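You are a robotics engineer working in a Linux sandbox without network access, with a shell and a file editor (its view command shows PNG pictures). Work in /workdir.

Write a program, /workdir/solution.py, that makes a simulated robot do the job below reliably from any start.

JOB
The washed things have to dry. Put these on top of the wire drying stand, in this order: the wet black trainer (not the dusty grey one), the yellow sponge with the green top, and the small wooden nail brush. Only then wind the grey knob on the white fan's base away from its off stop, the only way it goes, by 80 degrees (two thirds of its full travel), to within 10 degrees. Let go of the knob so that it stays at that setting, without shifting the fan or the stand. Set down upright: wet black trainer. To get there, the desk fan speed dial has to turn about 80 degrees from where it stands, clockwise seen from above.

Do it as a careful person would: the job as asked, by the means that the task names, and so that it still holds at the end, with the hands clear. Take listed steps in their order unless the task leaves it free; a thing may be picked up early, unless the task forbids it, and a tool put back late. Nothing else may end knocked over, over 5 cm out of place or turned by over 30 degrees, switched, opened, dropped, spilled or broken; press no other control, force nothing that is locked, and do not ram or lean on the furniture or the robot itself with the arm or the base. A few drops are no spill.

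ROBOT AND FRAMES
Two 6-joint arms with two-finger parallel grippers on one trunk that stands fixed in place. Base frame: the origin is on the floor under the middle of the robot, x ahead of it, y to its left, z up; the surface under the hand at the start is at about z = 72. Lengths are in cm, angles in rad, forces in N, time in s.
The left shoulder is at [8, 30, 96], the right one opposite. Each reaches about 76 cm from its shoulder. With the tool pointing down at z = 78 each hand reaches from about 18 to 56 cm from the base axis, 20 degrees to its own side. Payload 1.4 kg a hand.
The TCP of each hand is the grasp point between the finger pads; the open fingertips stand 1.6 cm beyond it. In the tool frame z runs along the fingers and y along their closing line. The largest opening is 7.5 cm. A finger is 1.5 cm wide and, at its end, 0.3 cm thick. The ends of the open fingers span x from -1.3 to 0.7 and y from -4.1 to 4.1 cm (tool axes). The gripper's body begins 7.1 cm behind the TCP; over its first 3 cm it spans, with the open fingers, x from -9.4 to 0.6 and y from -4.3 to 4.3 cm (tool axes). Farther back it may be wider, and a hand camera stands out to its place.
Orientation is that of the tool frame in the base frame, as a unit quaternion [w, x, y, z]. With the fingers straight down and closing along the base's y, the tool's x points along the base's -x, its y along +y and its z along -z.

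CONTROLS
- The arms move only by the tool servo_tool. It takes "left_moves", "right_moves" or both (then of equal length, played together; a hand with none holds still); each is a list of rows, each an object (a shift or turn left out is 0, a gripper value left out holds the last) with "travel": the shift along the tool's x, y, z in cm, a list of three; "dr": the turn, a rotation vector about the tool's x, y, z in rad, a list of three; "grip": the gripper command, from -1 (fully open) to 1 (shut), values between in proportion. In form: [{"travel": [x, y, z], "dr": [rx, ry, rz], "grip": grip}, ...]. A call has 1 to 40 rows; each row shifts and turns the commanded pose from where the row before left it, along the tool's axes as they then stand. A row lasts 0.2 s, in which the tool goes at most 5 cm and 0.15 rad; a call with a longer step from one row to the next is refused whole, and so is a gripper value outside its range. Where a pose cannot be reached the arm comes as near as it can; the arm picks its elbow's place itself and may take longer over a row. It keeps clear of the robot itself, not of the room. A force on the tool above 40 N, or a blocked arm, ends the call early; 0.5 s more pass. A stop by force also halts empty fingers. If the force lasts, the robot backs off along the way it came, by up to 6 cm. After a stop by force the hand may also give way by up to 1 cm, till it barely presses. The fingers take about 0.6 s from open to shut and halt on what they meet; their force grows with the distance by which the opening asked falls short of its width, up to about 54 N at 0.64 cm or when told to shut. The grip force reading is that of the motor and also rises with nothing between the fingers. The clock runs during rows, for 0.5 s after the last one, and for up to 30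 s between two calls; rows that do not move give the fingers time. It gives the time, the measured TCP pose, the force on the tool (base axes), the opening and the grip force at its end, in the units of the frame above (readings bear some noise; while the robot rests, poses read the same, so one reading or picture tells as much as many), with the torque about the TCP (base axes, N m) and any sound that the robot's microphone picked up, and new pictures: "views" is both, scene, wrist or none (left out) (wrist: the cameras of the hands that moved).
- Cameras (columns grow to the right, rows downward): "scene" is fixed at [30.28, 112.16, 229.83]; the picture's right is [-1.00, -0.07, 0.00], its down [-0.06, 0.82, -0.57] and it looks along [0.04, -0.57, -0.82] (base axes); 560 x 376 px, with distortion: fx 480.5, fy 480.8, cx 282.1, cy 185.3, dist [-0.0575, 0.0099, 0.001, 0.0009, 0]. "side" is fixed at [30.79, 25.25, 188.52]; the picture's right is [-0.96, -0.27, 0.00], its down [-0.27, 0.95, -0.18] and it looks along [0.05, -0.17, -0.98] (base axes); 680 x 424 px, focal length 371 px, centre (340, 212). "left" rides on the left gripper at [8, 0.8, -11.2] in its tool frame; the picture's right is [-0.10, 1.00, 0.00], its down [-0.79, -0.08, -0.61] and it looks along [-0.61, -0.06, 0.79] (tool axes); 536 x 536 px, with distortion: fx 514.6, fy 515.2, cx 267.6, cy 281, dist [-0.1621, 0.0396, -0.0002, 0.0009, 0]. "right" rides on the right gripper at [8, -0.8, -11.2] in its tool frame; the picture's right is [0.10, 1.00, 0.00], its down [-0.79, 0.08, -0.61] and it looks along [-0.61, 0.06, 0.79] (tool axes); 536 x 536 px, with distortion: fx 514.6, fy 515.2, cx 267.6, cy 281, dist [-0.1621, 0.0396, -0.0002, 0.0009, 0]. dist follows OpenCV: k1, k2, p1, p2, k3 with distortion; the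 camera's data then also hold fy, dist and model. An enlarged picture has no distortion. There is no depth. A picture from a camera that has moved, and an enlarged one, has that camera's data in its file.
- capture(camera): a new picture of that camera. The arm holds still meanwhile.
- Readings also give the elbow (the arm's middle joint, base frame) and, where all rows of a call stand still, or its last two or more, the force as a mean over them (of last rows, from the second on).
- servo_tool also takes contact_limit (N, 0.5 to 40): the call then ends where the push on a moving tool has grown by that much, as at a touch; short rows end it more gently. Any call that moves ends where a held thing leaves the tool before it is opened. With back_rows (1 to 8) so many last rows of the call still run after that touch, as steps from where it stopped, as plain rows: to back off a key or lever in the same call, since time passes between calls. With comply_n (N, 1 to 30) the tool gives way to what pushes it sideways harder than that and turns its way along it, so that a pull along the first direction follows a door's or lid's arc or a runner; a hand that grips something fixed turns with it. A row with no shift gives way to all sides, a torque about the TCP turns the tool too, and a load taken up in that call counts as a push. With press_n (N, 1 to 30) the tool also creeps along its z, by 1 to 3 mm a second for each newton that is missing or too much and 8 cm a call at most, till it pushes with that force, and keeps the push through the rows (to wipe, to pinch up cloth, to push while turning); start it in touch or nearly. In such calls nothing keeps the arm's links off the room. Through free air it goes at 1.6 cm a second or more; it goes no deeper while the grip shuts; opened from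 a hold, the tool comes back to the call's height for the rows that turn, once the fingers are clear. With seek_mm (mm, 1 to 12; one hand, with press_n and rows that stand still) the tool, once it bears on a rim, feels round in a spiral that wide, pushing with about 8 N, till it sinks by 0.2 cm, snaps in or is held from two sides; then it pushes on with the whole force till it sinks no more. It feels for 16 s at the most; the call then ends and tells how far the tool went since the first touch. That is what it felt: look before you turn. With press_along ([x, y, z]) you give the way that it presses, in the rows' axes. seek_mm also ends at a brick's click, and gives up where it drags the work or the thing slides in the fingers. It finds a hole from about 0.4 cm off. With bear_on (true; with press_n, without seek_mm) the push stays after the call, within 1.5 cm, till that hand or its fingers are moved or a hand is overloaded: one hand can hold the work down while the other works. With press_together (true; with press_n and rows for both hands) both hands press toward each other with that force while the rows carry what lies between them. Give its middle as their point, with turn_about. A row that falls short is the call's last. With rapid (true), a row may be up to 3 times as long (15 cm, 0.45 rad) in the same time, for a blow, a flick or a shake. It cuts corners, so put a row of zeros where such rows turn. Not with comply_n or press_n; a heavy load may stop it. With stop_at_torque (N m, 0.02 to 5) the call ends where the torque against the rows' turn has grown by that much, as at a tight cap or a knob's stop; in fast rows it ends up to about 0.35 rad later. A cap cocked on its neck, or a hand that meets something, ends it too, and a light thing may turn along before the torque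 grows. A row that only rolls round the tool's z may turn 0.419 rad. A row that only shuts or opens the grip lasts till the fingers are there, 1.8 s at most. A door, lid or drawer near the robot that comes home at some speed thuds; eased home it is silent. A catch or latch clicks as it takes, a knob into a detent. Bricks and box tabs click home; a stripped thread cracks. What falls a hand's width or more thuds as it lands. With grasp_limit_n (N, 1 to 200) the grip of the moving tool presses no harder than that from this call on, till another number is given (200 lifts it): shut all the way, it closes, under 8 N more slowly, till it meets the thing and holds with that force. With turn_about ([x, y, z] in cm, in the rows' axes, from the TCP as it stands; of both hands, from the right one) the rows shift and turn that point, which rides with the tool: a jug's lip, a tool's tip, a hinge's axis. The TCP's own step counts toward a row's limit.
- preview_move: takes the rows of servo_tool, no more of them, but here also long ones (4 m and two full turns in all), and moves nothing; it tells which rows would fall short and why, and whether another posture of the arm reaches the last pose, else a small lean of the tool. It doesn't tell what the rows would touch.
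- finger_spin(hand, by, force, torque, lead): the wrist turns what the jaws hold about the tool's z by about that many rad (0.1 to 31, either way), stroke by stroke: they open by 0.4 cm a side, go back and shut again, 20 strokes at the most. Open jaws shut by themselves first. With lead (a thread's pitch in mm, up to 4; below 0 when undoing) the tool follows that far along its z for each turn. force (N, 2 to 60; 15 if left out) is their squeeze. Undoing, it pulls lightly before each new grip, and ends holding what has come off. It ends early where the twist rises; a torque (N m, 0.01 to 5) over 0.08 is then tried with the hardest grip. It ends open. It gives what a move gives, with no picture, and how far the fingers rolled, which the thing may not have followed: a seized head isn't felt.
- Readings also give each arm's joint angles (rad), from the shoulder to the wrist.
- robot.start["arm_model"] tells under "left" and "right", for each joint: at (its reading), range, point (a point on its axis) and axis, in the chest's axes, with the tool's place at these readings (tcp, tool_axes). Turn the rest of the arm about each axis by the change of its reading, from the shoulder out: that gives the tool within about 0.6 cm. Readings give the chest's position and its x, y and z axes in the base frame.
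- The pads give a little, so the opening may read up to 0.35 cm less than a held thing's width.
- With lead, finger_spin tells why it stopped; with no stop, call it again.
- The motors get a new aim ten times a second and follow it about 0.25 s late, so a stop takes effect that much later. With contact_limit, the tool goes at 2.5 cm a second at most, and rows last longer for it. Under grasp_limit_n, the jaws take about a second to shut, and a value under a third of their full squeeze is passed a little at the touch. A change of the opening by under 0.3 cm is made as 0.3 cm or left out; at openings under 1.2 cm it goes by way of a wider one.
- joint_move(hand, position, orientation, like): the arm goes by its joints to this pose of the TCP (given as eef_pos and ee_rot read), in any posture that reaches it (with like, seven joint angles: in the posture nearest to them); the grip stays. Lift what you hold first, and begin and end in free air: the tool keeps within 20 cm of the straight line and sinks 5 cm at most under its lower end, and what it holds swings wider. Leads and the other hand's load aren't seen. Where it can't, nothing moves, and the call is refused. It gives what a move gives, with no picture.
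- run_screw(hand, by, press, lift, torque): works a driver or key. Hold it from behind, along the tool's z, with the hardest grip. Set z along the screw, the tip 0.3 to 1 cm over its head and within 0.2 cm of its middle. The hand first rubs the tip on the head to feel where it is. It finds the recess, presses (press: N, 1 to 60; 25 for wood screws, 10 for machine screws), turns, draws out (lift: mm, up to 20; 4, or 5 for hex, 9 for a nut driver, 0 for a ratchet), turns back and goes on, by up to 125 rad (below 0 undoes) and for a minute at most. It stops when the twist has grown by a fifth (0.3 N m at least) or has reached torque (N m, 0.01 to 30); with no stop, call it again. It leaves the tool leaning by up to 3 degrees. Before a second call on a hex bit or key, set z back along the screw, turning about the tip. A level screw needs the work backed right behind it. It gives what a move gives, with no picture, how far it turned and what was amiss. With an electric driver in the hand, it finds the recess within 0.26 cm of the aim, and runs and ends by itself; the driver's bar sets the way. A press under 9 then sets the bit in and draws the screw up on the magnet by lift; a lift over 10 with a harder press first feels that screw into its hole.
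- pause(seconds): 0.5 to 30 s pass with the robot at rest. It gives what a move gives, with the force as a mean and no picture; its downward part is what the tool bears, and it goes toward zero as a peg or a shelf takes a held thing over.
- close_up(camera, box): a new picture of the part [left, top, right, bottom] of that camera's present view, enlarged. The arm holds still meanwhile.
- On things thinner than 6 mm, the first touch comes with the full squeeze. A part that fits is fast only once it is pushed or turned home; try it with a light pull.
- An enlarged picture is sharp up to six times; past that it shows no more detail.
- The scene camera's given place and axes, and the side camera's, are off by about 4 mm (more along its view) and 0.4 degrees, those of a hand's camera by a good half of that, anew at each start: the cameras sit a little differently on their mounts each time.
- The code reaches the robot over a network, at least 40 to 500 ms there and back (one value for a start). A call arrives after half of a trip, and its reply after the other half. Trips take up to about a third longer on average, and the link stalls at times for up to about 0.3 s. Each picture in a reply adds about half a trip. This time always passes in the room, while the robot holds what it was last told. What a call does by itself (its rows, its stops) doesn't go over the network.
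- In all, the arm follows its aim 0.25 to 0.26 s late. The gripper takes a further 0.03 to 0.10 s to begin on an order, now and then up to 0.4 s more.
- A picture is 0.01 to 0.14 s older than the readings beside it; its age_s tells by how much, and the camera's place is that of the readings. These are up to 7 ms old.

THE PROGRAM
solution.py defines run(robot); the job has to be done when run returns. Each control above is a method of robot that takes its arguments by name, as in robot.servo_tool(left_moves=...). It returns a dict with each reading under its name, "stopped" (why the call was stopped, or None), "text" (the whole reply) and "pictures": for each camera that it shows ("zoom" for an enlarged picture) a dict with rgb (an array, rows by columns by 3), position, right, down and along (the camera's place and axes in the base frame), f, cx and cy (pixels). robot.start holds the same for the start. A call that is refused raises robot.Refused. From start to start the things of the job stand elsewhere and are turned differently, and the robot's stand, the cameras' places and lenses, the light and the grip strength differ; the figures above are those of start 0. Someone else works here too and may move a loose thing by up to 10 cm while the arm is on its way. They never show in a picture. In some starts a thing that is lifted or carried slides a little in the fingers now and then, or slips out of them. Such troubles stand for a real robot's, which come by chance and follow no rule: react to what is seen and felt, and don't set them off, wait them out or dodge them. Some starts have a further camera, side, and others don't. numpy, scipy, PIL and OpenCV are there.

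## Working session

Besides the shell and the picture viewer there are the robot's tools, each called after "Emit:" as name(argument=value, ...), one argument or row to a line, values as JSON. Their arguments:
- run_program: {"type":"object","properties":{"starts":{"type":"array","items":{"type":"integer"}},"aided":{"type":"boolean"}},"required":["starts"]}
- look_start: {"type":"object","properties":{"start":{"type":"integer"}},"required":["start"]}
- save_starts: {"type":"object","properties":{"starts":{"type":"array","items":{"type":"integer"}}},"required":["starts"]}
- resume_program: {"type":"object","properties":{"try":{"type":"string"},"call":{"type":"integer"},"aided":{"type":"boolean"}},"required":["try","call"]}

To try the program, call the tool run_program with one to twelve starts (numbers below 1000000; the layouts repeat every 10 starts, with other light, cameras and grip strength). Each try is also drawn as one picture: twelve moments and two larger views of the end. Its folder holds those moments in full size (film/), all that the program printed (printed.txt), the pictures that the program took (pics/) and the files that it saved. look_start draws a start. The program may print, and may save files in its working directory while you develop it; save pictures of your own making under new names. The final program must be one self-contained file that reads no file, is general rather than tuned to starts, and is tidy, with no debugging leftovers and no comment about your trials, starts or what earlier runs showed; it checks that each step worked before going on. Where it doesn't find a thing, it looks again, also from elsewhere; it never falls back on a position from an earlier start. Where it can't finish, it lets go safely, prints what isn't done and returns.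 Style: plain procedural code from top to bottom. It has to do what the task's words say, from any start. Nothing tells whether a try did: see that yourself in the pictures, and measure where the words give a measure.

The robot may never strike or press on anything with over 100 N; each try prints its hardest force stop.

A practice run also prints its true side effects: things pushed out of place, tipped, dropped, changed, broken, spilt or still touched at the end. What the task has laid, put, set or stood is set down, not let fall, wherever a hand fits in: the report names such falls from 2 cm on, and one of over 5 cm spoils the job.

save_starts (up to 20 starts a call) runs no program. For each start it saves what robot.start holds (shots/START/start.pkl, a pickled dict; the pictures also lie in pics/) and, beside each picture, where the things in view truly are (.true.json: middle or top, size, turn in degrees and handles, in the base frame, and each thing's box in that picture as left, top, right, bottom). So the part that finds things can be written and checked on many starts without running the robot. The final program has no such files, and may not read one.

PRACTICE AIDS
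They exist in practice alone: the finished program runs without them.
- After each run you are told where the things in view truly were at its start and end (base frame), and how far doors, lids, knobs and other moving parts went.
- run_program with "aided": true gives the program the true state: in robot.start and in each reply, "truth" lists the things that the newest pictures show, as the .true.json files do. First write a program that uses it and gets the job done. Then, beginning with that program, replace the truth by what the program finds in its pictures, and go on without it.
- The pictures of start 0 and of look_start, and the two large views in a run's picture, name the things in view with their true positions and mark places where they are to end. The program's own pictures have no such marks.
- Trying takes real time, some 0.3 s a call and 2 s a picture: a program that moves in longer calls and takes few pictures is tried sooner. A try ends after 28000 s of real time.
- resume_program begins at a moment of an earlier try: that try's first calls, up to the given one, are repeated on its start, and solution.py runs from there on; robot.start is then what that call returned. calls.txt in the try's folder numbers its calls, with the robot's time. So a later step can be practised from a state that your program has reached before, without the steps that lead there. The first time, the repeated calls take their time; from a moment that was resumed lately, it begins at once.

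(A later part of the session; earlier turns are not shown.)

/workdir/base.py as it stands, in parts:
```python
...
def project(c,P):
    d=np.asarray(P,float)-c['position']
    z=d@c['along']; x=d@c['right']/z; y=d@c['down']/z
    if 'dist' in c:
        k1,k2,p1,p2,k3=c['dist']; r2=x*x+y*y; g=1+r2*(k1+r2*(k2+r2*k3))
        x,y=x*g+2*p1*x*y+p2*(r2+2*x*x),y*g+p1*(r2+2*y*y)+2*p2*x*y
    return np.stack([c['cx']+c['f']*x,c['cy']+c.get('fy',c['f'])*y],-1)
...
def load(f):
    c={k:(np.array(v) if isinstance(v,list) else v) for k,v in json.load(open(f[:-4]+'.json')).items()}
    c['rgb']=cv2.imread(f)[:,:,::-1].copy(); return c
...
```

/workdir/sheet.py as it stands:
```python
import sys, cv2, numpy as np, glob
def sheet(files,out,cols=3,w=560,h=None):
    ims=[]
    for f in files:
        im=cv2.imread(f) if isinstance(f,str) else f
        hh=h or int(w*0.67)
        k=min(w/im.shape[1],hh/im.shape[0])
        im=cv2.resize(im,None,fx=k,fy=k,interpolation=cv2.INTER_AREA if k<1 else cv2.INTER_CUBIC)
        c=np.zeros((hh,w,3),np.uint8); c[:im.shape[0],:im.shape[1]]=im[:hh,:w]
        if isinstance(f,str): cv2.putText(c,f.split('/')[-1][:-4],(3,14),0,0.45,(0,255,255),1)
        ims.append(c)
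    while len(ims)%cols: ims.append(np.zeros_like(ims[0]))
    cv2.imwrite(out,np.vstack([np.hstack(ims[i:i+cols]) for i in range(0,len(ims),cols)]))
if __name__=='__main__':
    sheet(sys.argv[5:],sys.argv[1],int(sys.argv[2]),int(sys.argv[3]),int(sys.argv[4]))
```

View /workdir/v/a.png

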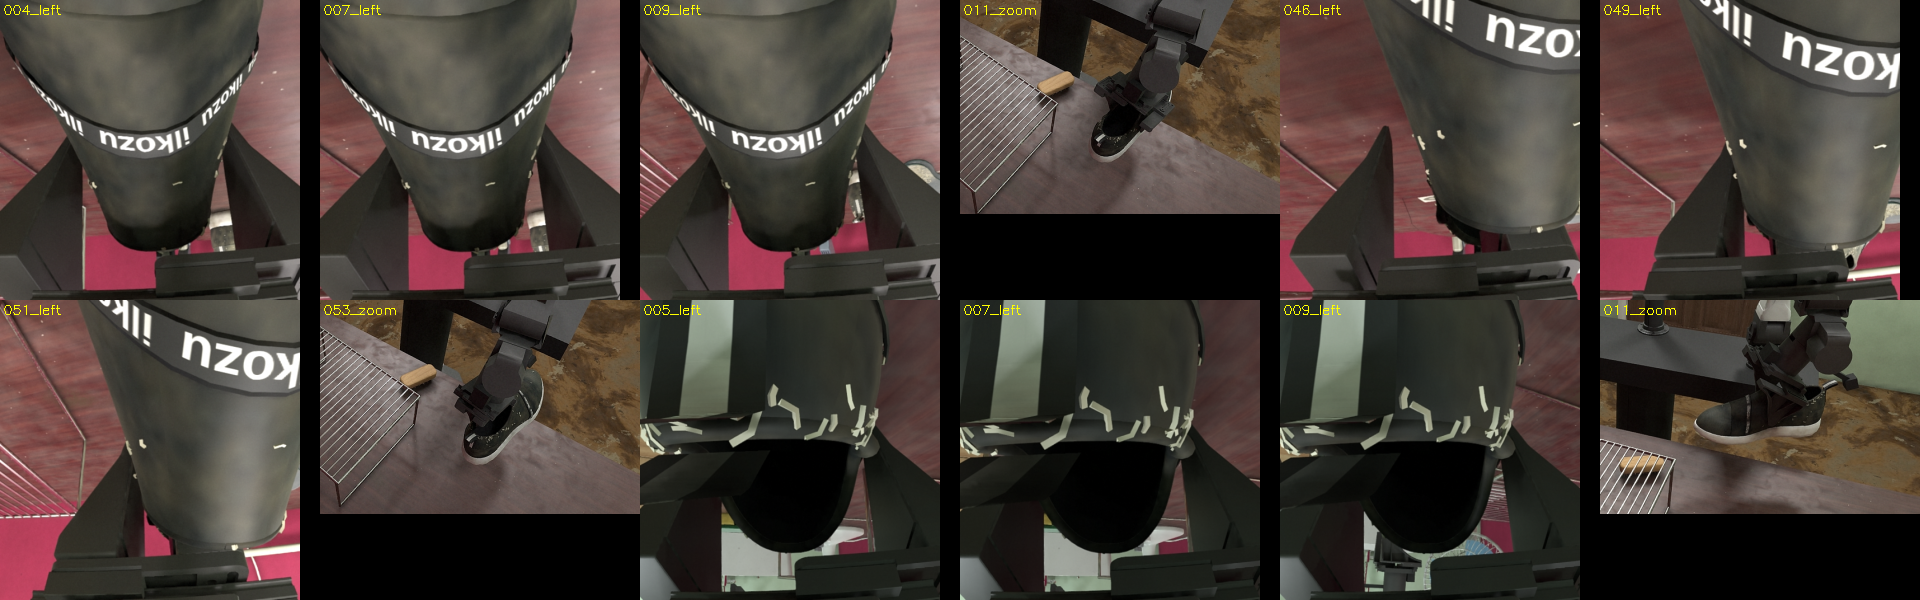

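```bash
cd /workdir
mkdir -p src; cat > src/1_head.py <<'E'
"""Put the wet trainer, the sponge and the nail brush on the drying stand, then set the fan's knob.

Lengths are in cm and angles in rad. Things are found by fitting simple solid models to the
pictures: roughly with the fixed cameras, then finely with the camera of the hand that is to
take them. A hand's pose is a "station": x, y, z, heading, forward lean and sideways roll.
"""
from itertools import product

import cv2
import numpy as np
from scipy.spatial.transform import Rotation

TABLE_Z = 72.0
UP = np.array([0.0, 0.0, 1.0])
DEG = np.pi / 180


# ---------------------------------------------------------------- geometry

def unit(angle):
    return np.array([np.cos(angle), np.sin(angle), 0.0])


def wrap(angle):
    return (angle + np.pi) % (2 * np.pi) - np.pi


def turn(vector):
    return cv2.Rodrigues(np.asarray(vector, float))[0]


def yaw_of(R):
    return np.arctan2(R[1, 0], R[0, 0])


def climb(score, start, steps, rounds):
    """Maximise score by trying steps along each parameter, halved in every round."""
    x, steps = np.array(start, float), np.array(steps, float)
    best = score(x)
    for _ in range(rounds):
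        for _ in range(25):
            before = x
            for i in np.flatnonzero(steps):
                for sign in (1, -1):
                    trial = x + sign * steps * (np.arange(len(x)) == i)
                    value = score(trial)
                    if value > best:
                        x, best = trial, value
                        break
            if x is before:
                break
            trial = 2 * x - before
            value = score(trial)
            if value > best:
                x, best = trial, value
        steps /= 2
    return x, best


E
cat > calib0.py <<'E'
from base import *
from sheet import sheet
import glob
D=[e for f in sorted(glob.glob('runs/007_*/data.pkl')) for e in pickle.load(open(f,'rb'))]
def line(im,c,P,col,closed=False):
    cv2.polylines(im,[(project(c,P)*16).astype(np.int32)],closed,col,1,cv2.LINE_AA,4)
def ring(x,r,z): a=np.linspace(0,2*np.pi,40); return np.c_[x+r*np.cos(a),r*np.sin(a),z+0*a]
def vring(x,r,z): a=np.linspace(0,2*np.pi,40); return np.c_[x+0*a,r*np.cos(a),z+r*np.sin(a)]
ims=[]
def draw(c,T,k=1):
    im=cv2.convertScaleAbs(c['rgb'][:,:,::-1],alpha=1.4)
    if k!=1:
        im=cv2.resize(im,None,fx=k,fy=k,interpolation=cv2.INTER_CUBIC); c=dict(c); c.update(f=c['f']*k,fy=c.get('fy',c['f'])*k,cx=(c['cx']+.5)*k-.5,cy=(c['cy']+.5)*k-.5)
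    for z in (83.3,89.3): line(im,c,np.array([[-4,-42,z],[16,-42,z],[16,42,z],[-4,42,z]]),(0,255,0),True)
    t=T['wire drying stand']; R=Rot.from_euler('z',t['yaw'],degrees=True).as_matrix(); o=np.array([*t['centre'][:2],72])
    for x in np.linspace(-15,15,16): line(im,c,np.array([[x,-12.5,12.5],[x,-10.5,12.5]])@R.T+o,(0,255,0))
    for x in (-15,15): line(im,c,np.array([[x,-12.5,12.5],[x,-12.5,.3],[x,12.5,.3],[x,12.5,12.5]])@R.T+o,(0,255,255))
    R=Rot.from_euler('z',-39,degrees=True).as_matrix(); o=np.array([*T['desk fan speed dial']['centre'][:2],72])
    for P in (ring(6,10,1),ring(0,3.3,3.6),vring(2.85,13.4,26.5),vring(-1.5,3.2,26.5),vring(17.5,4,26.5),vring(9,5.5,26.5)): line(im,c,P@R.T+o,(255,0,255))
    return im
P=[e for e in D if e['tag']=='park_scene']
ims=[draw(P[i]['pic'],P[i]['T'],1.6) for i in (4,7)]
Z=[e for e in D if e['tag']=='side_wire drying stand']; ims.append(draw(Z[1]['pic'],Z[1]['T']))
Z=[e for e in D if e['tag']=='park_side']; ims.append(draw(Z[0]['pic'],Z[0]['T'],1.3))
sheet(ims,'v/a.png',2,896,580)
# fingertip spread
for h in ('left','right'):
    st=[]
    for i in range(40):
        im=pickle.load(open(f'shots/{i}/start.pkl','rb'))['pictures'][h]['rgb'].astype(np.float32); x=np.log(cv2.GaussianBlur(im,(0,0),1.2)+6)
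        st.append(((x[...,0]-x[...,1]<0.1)&(x[...,1]<4.4)).astype(np.float32))
    cv2.imwrite(f'v/f_{h}.png',np.mean(st,0)*255)
cv2.imwrite('v/b.png',np.hstack([cv2.imread(f'v/f_{h}.png') for h in ('left','right')]))
E
python3 calib0.py
```

```text
Traceback (most recent call last):
  File "/workdir/calib0.py", line 24, in <module>
    Z=[e for e in D if e['tag']=='park_side']; ims.append(draw(Z[0]['pic'],Z[0]['T'],1.3))
                                                               ~^^^
IndexError: list index out of range
```

View /workdir/v/a.png

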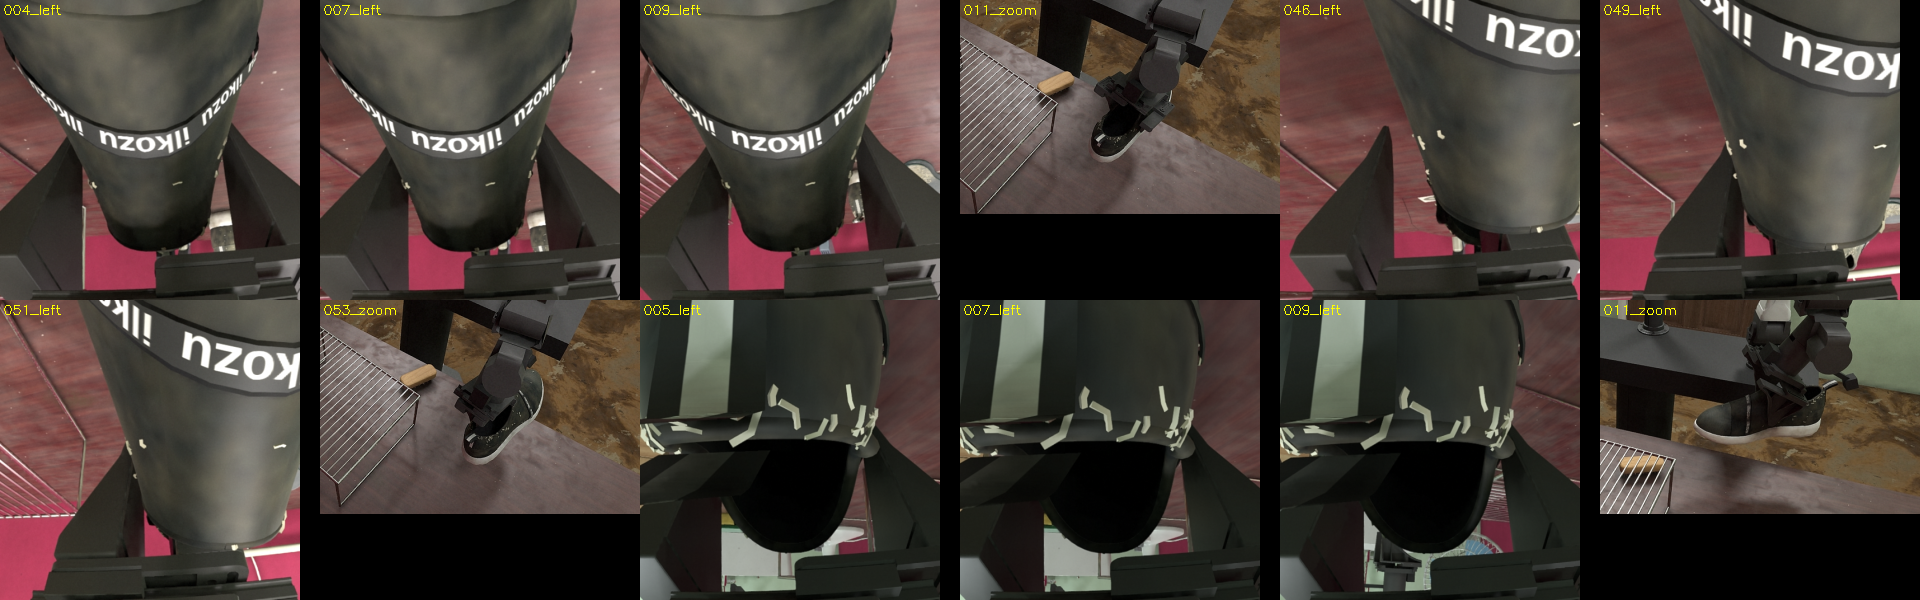

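View /workdir/v/b.png

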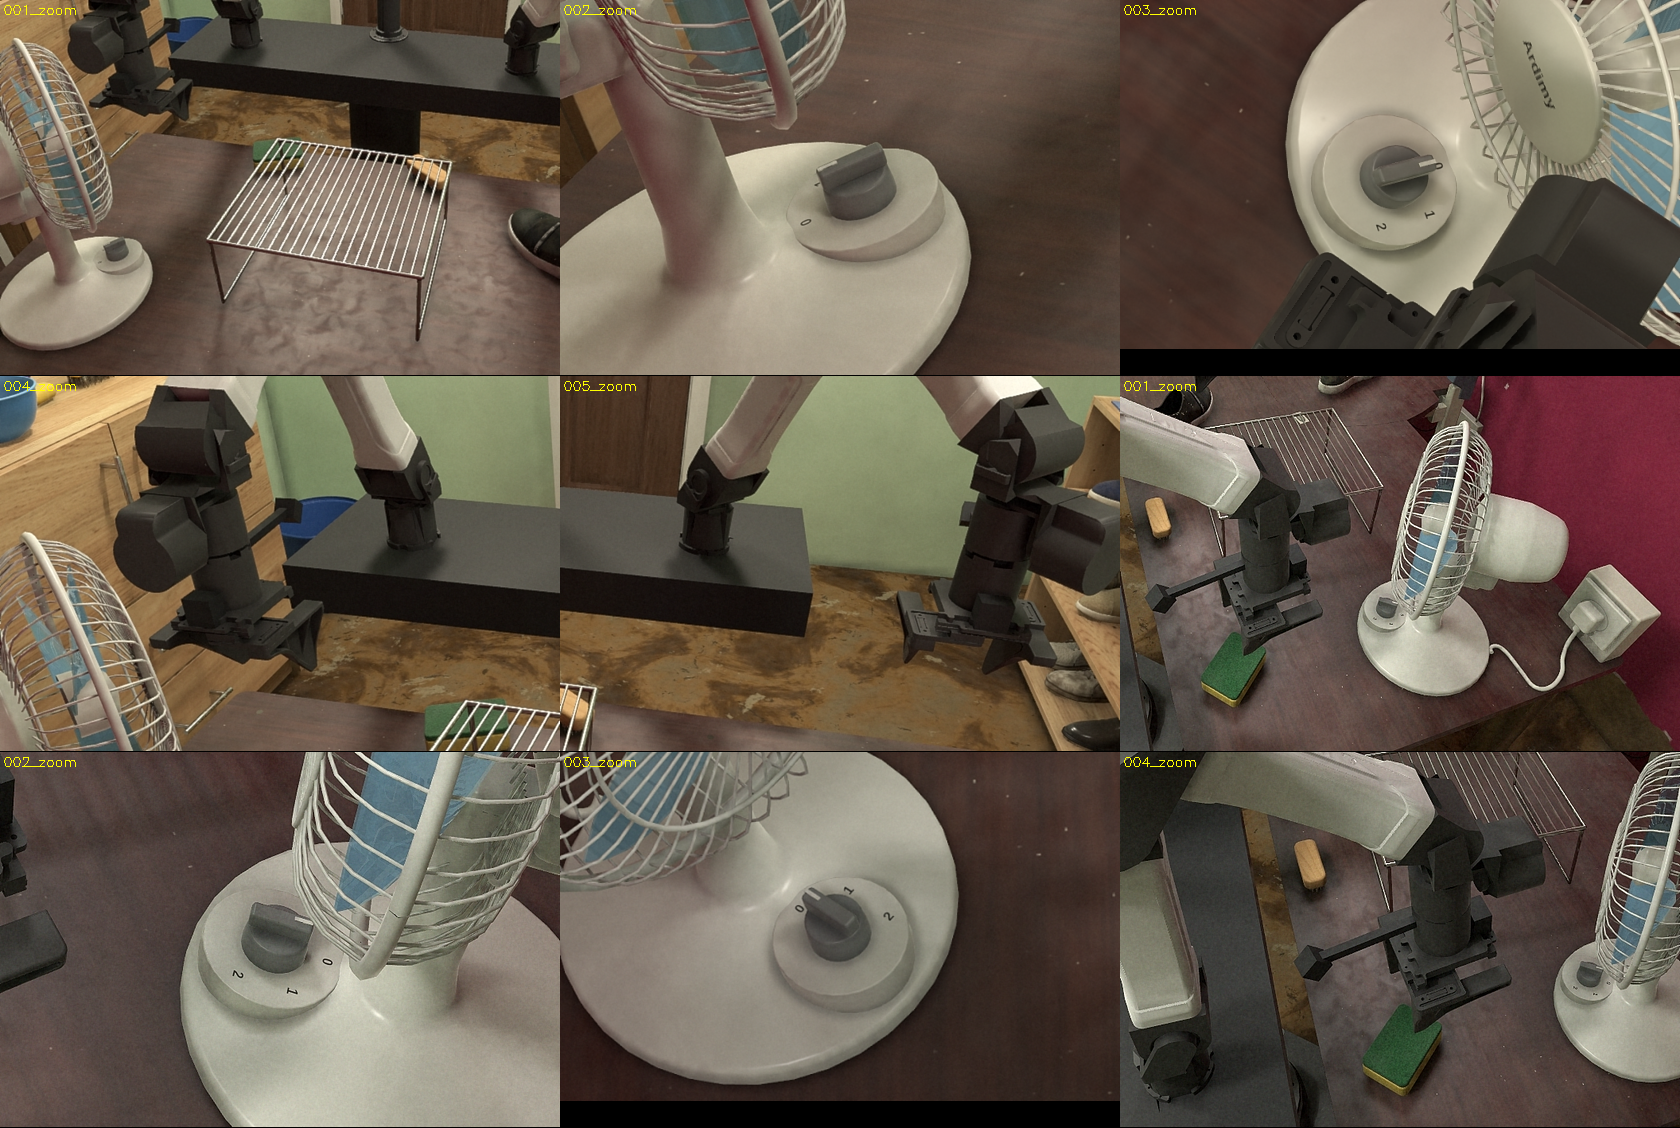

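```bash
cd /workdir && ls && cat base.py
```

```text
base.py
calib0.py
exp.py
fit_trainer.py
pics
runs
sheet.py
shots
solution.py
src
start0
trainer_fit.pkl
v
import numpy as np, cv2, pickle, json
from scipy.spatial.transform import Rotation as Rot
UP=np.array([0,0,1.])
def unit(a): return np.array([np.cos(a),np.sin(a),0.])
def wrap(a): return (a+np.pi)%(2*np.pi)-np.pi
def tool_rot(heading,lean,roll=0.):
    h=unit(heading); z=np.sin(lean)*h-np.cos(lean)*UP; y=unit(heading+np.pi/2)
    R=np.column_stack([np.cross(y,z),y,z])
    return Rot.from_rotvec(h*roll).as_matrix()@R
def pose(r,hand):
    w,x,y,z=r[hand+'_ee_rot']
    return np.array(r[hand+'_eef_pos'],float),Rot.from_quat([x,y,z,w]).as_matrix()
def ik(hand,p,R):
    B=np.array([6.,30. if hand=='left' else -30.,96.])
    W=p-16.61*R[:,2]-4.44*R[:,0]-B
    a=np.arctan2(W[1],W[0]); e=unit(a); n=unit(a+np.pi/2)
    z=R[:,2]; pitch=np.arctan2(z@e,z[2])%(2*np.pi); yaw=np.arcsin(np.clip(z@n,-1,1))
    d=np.sin(pitch)*e+np.cos(pitch)*UP
    x0=np.cross(n,d); y0=np.cross(z,x0)
    roll=np.arctan2(R[:,0]@y0,R[:,0]@x0)
    Q=W-7.41*d; r,h=Q@e-2,Q[2]; D=np.hypot(r,h)
    L1,L2=26.39,25.23
    c=(D*D-L1*L1-L2*L2)/(2*L1*L2)
    b=np.arccos(np.clip(c,-1,1))
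    j2=np.arctan2(r,h)-np.arctan2(L2*np.sin(b),L1+L2*np.cos(b))
    j3=b+0.241; j4=pitch-j2-j3
    return np.array([a,j2,j3,j4,yaw,roll]),L1+L2-D
def rows_between(p0,R0,p1,R1,step=3.,turn=0.12,n=None):
    rv=Rot.from_matrix(R0.T@R1).as_rotvec()
    n=n or max(1,int(np.ceil(max(np.linalg.norm(p1-p0)/step,np.linalg.norm(rv)/turn))))
    rows=[];R=R0
    for i in range(n):
        rows.append({'travel':(R.T@(p1-p0)/n).tolist(),'dr':(rv/n).tolist()})
        R=R@Rot.from_rotvec(rv/n).as_matrix()
    return rows
def project(c,P):
    d=np.asarray(P,float)-c['position']
    z=d@c['along']; x=d@c['right']/z; y=d@c['down']/z
    if 'dist' in c:
        k1,k2,p1,p2,k3=c['dist']; r2=x*x+y*y; g=1+r2*(k1+r2*(k2+r2*k3))
        x,y=x*g+2*p1*x*y+p2*(r2+2*x*x),y*g+p1*(r2+2*y*y)+2*p2*x*y
    return np.stack([c['cx']+c['f']*x,c['cy']+c.get('fy',c['f'])*y],-1)
def rays(c,uv):
    uv=np.asarray(uv,float)
    K=np.array([[c['f'],0,c['cx']],[0,c.get('fy',c['f']),c['cy']],[0,0,1]])
    xy=cv2.undistortPoints(uv.reshape(-1,1,2),K,np.array(c.get('dist',np.zeros(5)),float)).reshape(uv.shape)
    return xy[...,:1]*c['right']+xy[...,1:]*c['down']+c['along']
def on_plane(c,uv,z):
    d=rays(c,uv); return c['position']+d*((z-c['position'][2])/d[...,2:])
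def load(f):
    c={k:(np.array(v) if isinstance(v,list) else v) for k,v in json.load(open(f[:-4]+'.json')).items()}
    c['rgb']=cv2.imread(f)[:,:,::-1].copy(); return c
class Arm:
    def __init__(s,robot): s.robot=robot; s.r=robot.start; s.T={}; s.upd(s.r)
    def upd(s,r):
        if 'time_s' in r: s.r=r
        for t in r.get('truth',[]):
            if 'centre' in t: s.T[t['name']]=t
        return r
    def go(s,hand,p,R,grip=None,step=3.,turn=0.12,**k):
        p0,R0=pose(s.r,hand); rows=rows_between(p0,R0,np.array(p,float),R,step,turn)
        if grip is not None: rows[0]['grip']=grip
        while rows:
            r=s.upd(s.robot.servo_tool(**{hand+'_moves':rows[:40]},**k)); rows=rows[40:]
        p1,R1=pose(r,hand)
        print('%6.1f'%r['time_s'],hand,'err',(p1-p).round(2),np.degrees(Rot.from_matrix(R1@R.T).as_rotvec()).round(1),'F',r[hand+'_wrist_force'],'T',r[hand+'_torque'],'w',r[hand+'_grip_width'],r['stopped'] or '', r.get('sound',''))
        return r
    def grip(s,hand,g,**k):
        r=s.upd(s.robot.servo_tool(**{hand+'_moves':[{'grip':g}]},**k))
        print('%6.1f'%r['time_s'],hand,'grip',g,'w',r[hand+'_grip_width'],'gf',r[hand+'_grip_force'],'F',r[hand+'_wrist_force'],r[hand+'_eef_pos'],r['stopped'] or '')
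        return r
    def zoom(s,cam,P,rad):
        c=s.robot.start['pictures'][cam]; u,v=project(c,P); k=c['f']/((np.array(P)-c['position'])@c['along'])
        H,W=c['rgb'].shape[:2]
        b=[max(0,int(u-rad*k)),max(0,int(v-rad*k)),min(W,int(u+rad*k)),min(H,int(v+rad*k))]
        try: return s.upd(s.robot.close_up(camera=cam,box=b))['pictures']['zoom']
        except s.robot.Refused as e: print('refused',e)
```

```bash
cd /workdir && cat src/1_head.py && cat calib0.py && cat fit_trainer.py && cat sheet.py && cat shots/0/pics/000_scene.true.json
```

```text
"""Put the wet trainer, the sponge and the nail brush on the drying stand, then set the fan's knob.

Lengths are in cm and angles in rad. Things are found by fitting simple solid models to the
pictures: roughly with the fixed cameras, then finely with the camera of the hand that is to
take them. A hand's pose is a "station": x, y, z, heading, forward lean and sideways roll.
"""
from itertools import product

import cv2
import numpy as np
from scipy.spatial.transform import Rotation

TABLE_Z = 72.0
UP = np.array([0.0, 0.0, 1.0])
DEG = np.pi / 180


# ---------------------------------------------------------------- geometry

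def unit(angle):
    return np.array([np.cos(angle), np.sin(angle), 0.0])


def wrap(angle):
    return (angle + np.pi) % (2 * np.pi) - np.pi


def turn(vector):
    return cv2.Rodrigues(np.asarray(vector, float))[0]


def yaw_of(R):
    return np.arctan2(R[1, 0], R[0, 0])


def climb(score, start, steps, rounds):
    """Maximise score by trying steps along each parameter, halved in every round."""
    x, steps = np.array(start, float), np.array(steps, float)
    best = score(x)
    for _ in range(rounds):
        for _ in range(25):
            before = x
            for i in np.flatnonzero(steps):
                for sign in (1, -1):
                    trial = x + sign * steps * (np.arange(len(x)) == i)
                    value = score(trial)
                    if value > best:
                        x, best = trial, value
                        break
            if x is before:
                break
            trial = 2 * x - before
            value = score(trial)
            if value > best:
                x, best = trial, value
        steps /= 2
    return x, best


from base import *
from sheet import sheet
import glob
D=[e for f in sorted(glob.glob('runs/007_*/data.pkl')) for e in pickle.load(open(f,'rb'))]
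def line(im,c,P,col,closed=False):
    cv2.polylines(im,[(project(c,P)*16).astype(np.int32)],closed,col,1,cv2.LINE_AA,4)
def ring(x,r,z): a=np.linspace(0,2*np.pi,40); return np.c_[x+r*np.cos(a),r*np.sin(a),z+0*a]
def vring(x,r,z): a=np.linspace(0,2*np.pi,40); return np.c_[x+0*a,r*np.cos(a),z+r*np.sin(a)]
ims=[]
def draw(c,T,k=1):
    im=cv2.convertScaleAbs(c['rgb'][:,:,::-1],alpha=1.4)
    if k!=1:
        im=cv2.resize(im,None,fx=k,fy=k,interpolation=cv2.INTER_CUBIC); c=dict(c); c.update(f=c['f']*k,fy=c.get('fy',c['f'])*k,cx=(c['cx']+.5)*k-.5,cy=(c['cy']+.5)*k-.5)
    for z in (83.3,89.3): line(im,c,np.array([[-4,-42,z],[16,-42,z],[16,42,z],[-4,42,z]]),(0,255,0),True)
    t=T['wire drying stand']; R=Rot.from_euler('z',t['yaw'],degrees=True).as_matrix(); o=np.array([*t['centre'][:2],72])
    for x in np.linspace(-15,15,16): line(im,c,np.array([[x,-12.5,12.5],[x,-10.5,12.5]])@R.T+o,(0,255,0))
    for x in (-15,15): line(im,c,np.array([[x,-12.5,12.5],[x,-12.5,.3],[x,12.5,.3],[x,12.5,12.5]])@R.T+o,(0,255,255))
    R=Rot.from_euler('z',-39,degrees=True).as_matrix(); o=np.array([*T['desk fan speed dial']['centre'][:2],72])
    for P in (ring(6,10,1),ring(0,3.3,3.6),vring(2.85,13.4,26.5),vring(-1.5,3.2,26.5),vring(17.5,4,26.5),vring(9,5.5,26.5)): line(im,c,P@R.T+o,(255,0,255))
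    return im
P=[e for e in D if e['tag']=='park_scene']
ims=[draw(P[i]['pic'],P[i]['T'],1.6) for i in (4,7)]
Z=[e for e in D if e['tag']=='side_wire drying stand']; ims.append(draw(Z[1]['pic'],Z[1]['T']))
Z=[e for e in D if e['tag']=='park_side']; ims.append(draw(Z[0]['pic'],Z[0]['T'],1.3))
sheet(ims,'v/a.png',2,896,580)
# fingertip spread
for h in ('left','right'):
    st=[]
    for i in range(40):
        im=pickle.load(open(f'shots/{i}/start.pkl','rb'))['pictures'][h]['rgb'].astype(np.float32); x=np.log(cv2.GaussianBlur(im,(0,0),1.2)+6)
        st.append(((x[...,0]-x[...,1]<0.1)&(x[...,1]<4.4)).astype(np.float32))
    cv2.imwrite(f'v/f_{h}.png',np.mean(st,0)*255)
cv2.imwrite('v/b.png',np.hstack([cv2.imread(f'v/f_{h}.png') for h in ('left','right')]))
from base import *
from sheet import sheet
import glob
D=[e for f in sorted(glob.glob('runs/007_*/data.pkl')) for e in pickle.load(open(f,'rb'))]
V=[]
for e in D:
    if e['tag'] in('scene_wet trainer','side_wet trainer'):
        c=e['pic']; t=e['T']['wet trainer']
        x=np.log(cv2.GaussianBlur(c['rgb'].astype(np.float32),(0,0),1)+6); a=x[...,0]-x[...,1]; b=x[...,2]-x[...,1]; L=x[...,1]
        m=(a>0.08)&(b>-0.25); a=a-np.median(a[m]); L=L-np.median(L[m])
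        s=np.maximum(np.clip((-a-0.10)/0.04,-1,1),np.clip((L-0.4)/0.1,-1,1)*(a<-0.03)-(a>=-0.03))
        s=np.maximum(s,np.clip((-L-1.0)/0.2,-1,1))
        V.append(dict(c=c,s=s.astype(np.float32),o=np.array([*t['centre'][:2],72.]),R=Rot.from_euler('z',t['yaw'],degrees=True).as_matrix(),off=np.zeros(2)))
# x, right, left of sole, top height, right, left of top
M=np.array([[-11.3,-1,1,8,-.5,.5],[-10,-2.6,2.6,8,-1.7,1.7],[-7,-3.3,3.3,7,-2.6,2.6],[-3.5,-3.4,3.4,7,-2.6,2.6],[-.5,-3.6,3.6,8,-1.5,1.5],[3,-4.4,4.4,6.5,-2,2],[6,-4.6,4.6,5,-2.5,2.5],[9.5,-3.8,3.8,4.2,-2,2],[12,-2.2,2.2,3.4,-1,1],[13.1,-.6,.6,2.8,-.3,.3]])
def pts(M):
    x,r,l,h,tr,tl=M.T; z0=np.interp(x,[-11,6,13],[0.2,0.2,1.2])
    return np.stack([np.stack(q,-1) for q in [(x,r,z0),(x,l,z0),(x,r,z0+1.8),(x,l,z0+1.8),(x,tr,h),(x,tl,h)]],1)
def mask(v,M):
    uv=project(v['c'],pts(M)@v['R'].T+v['o'])+v['off']; m=np.zeros(v['s'].shape,np.uint8)
    for i in range(len(M)-1): cv2.fillConvexPoly(m,cv2.convexHull((uv[i:i+2].reshape(-1,2)*16).astype(np.int32)),1,shift=4)
    return m
def sc(v,M): return float((mask(v,M)*v['s']).sum())
for it in range(7):
    for v in V:
        for st in (8,4,2,1):
            best=sc(v,M)
            while True:
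                imp=False
                for d in ([st,0],[-st,0],[0,st],[0,-st]):
                    v['off']+=d; s=sc(v,M)
                    if s>best: best=s; imp=True
                    else: v['off']-=d
                if not imp: break
    best=sum(sc(v,M) for v in V)
    for st in (0.3,0.1):
      for i in range(len(M)):
        for j in range(6):
            if j==0 and i not in(0,len(M)-1): continue
            for d in (st,-st):
                M[i,j]+=d; s=sum(sc(v,M) for v in V)
                if s>best: best=s; break
                M[i,j]-=d
print(M.round(1)); print([ (v['off']/v['c']['f']*57).round(2).tolist() for v in V])
ims=[]
for v in V:
    im=v['c']['rgb'][:,:,::-1].copy(); im=cv2.convertScaleAbs(im,alpha=1.6)
    cv2.drawContours(im,cv2.findContours(mask(v,M),0,1)[0],-1,(0,255,0),1)
    P=pts(M)
    for k in (4,5): cv2.polylines(im,[(project(v['c'],P[:,k]@v['R'].T+v['o'])+v['off']).astype(np.int32)],False,(255,255,0),1)
    ims.append(im)
sheet([ims[i] for i in (0,1,3,4,5,8,10,12,14)],'v/a.png',3,560,376)
pickle.dump((M,V),open('trainer_fit.pkl','wb'))
import sys, cv2, numpy as np, glob
def sheet(files,out,cols=3,w=560,h=None):
    ims=[]
    for f in files:
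        im=cv2.imread(f) if isinstance(f,str) else f
        hh=h or int(w*0.67)
        k=min(w/im.shape[1],hh/im.shape[0])
        im=cv2.resize(im,None,fx=k,fy=k,interpolation=cv2.INTER_AREA if k<1 else cv2.INTER_CUBIC)
        c=np.zeros((hh,w,3),np.uint8); c[:im.shape[0],:im.shape[1]]=im[:hh,:w]
        if isinstance(f,str): cv2.putText(c,f.split('/')[-1][:-4],(3,14),0,0.45,(0,255,255),1)
        ims.append(c)
    while len(ims)%cols: ims.append(np.zeros_like(ims[0]))
    cv2.imwrite(out,np.vstack([np.hstack(ims[i:i+cols]) for i in range(0,len(ims),cols)]))
if __name__=='__main__':
    sheet(sys.argv[5:],sys.argv[1],int(sys.argv[2]),int(sys.argv[3]),int(sys.argv[4]))
{"time_s": 0.0, "things": [{"name": "wet trainer", "centre": [39.6, 39.9, 77.5], "size": [26.3, 9.3, 11.0], "yaw": -78.0, "tilt": 0, "foot_top_z": [72.0, 83.0], "box": [254, 237, 281, 303]}, {"name": "wire drying stand", "top": [57.4, 5.8, 84.8], "size": [30.0, 25.0], "yaw": -154.0}, {"name": "sponge", "centre": [38.1, -32.7, 73.6], "corners": [[43.0, -30.4, 72.3], [34.1, -29.0, 74.9], [33.2, -35.0, 72.3], [42.1, -36.4, 72.3]], "top_z": 75.2, "box": [275, 110, 299, 128]}, {"name": "nail brush", "centre": [31.5, 12.0, 73.7], "size": [9.5, 3.6, 3.4], "yaw": 63.0, "tilt": 0, "foot_top_z": [72.0, 75.4], "box": [287, 194, 305, 215]}, {"name": "desk fan speed dial", "centre": [61.3, -28.2, 76.7], "handles": [[61.3, -28.2, 76.6]], "moves": "turns", "axis": [0.0, 0.0, -1.0], "pivot": [61.3, -28.2, 75.6], "now": 0.0, "shut_open": [0.0, 120.0], "box": [229, 115, 237, 123]}, {"name": "desk fan vanes", "centre": [63.5, -30.0, 98.5], "moves": "turns", "axis": [0.77, -0.63, 0.0], "pivot": [65.6, -31.7, 98.5], "now": -0.6, "shut_open": [0.0, 180.0], "box": [202, 53, 245, 104]}, {"name": "desk fan", "centre": [66.7, -32.6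, 91.9], "size": [26.8, 22.0, 39.9], "yaw": -129.0, "tilt": 0, "foot_top_z": [72.0, 111.9], "handles": [[66.3, -32.3, 85.7]], "box": [193, 47, 249, 137]}, {"name": "wire drying stand", "centre": [57.4, 5.8, 78.4], "size": [30.6, 25.6, 12.8], "yaw": -154.0, "tilt": 0, "foot_top_z": [72.0, 84.8], "box": [181, 137, 278, 228]}]}
```

```bash
cd /workdir && sed -i "/park_side/d" calib0.py && python3 calib0.py && echo ok
```

```text
ok[ WARN:0@0.939] global loadsave.cpp:1063 imwrite_ Unsupported depth image for selected encoder is fallbacked to CV_8U.
```

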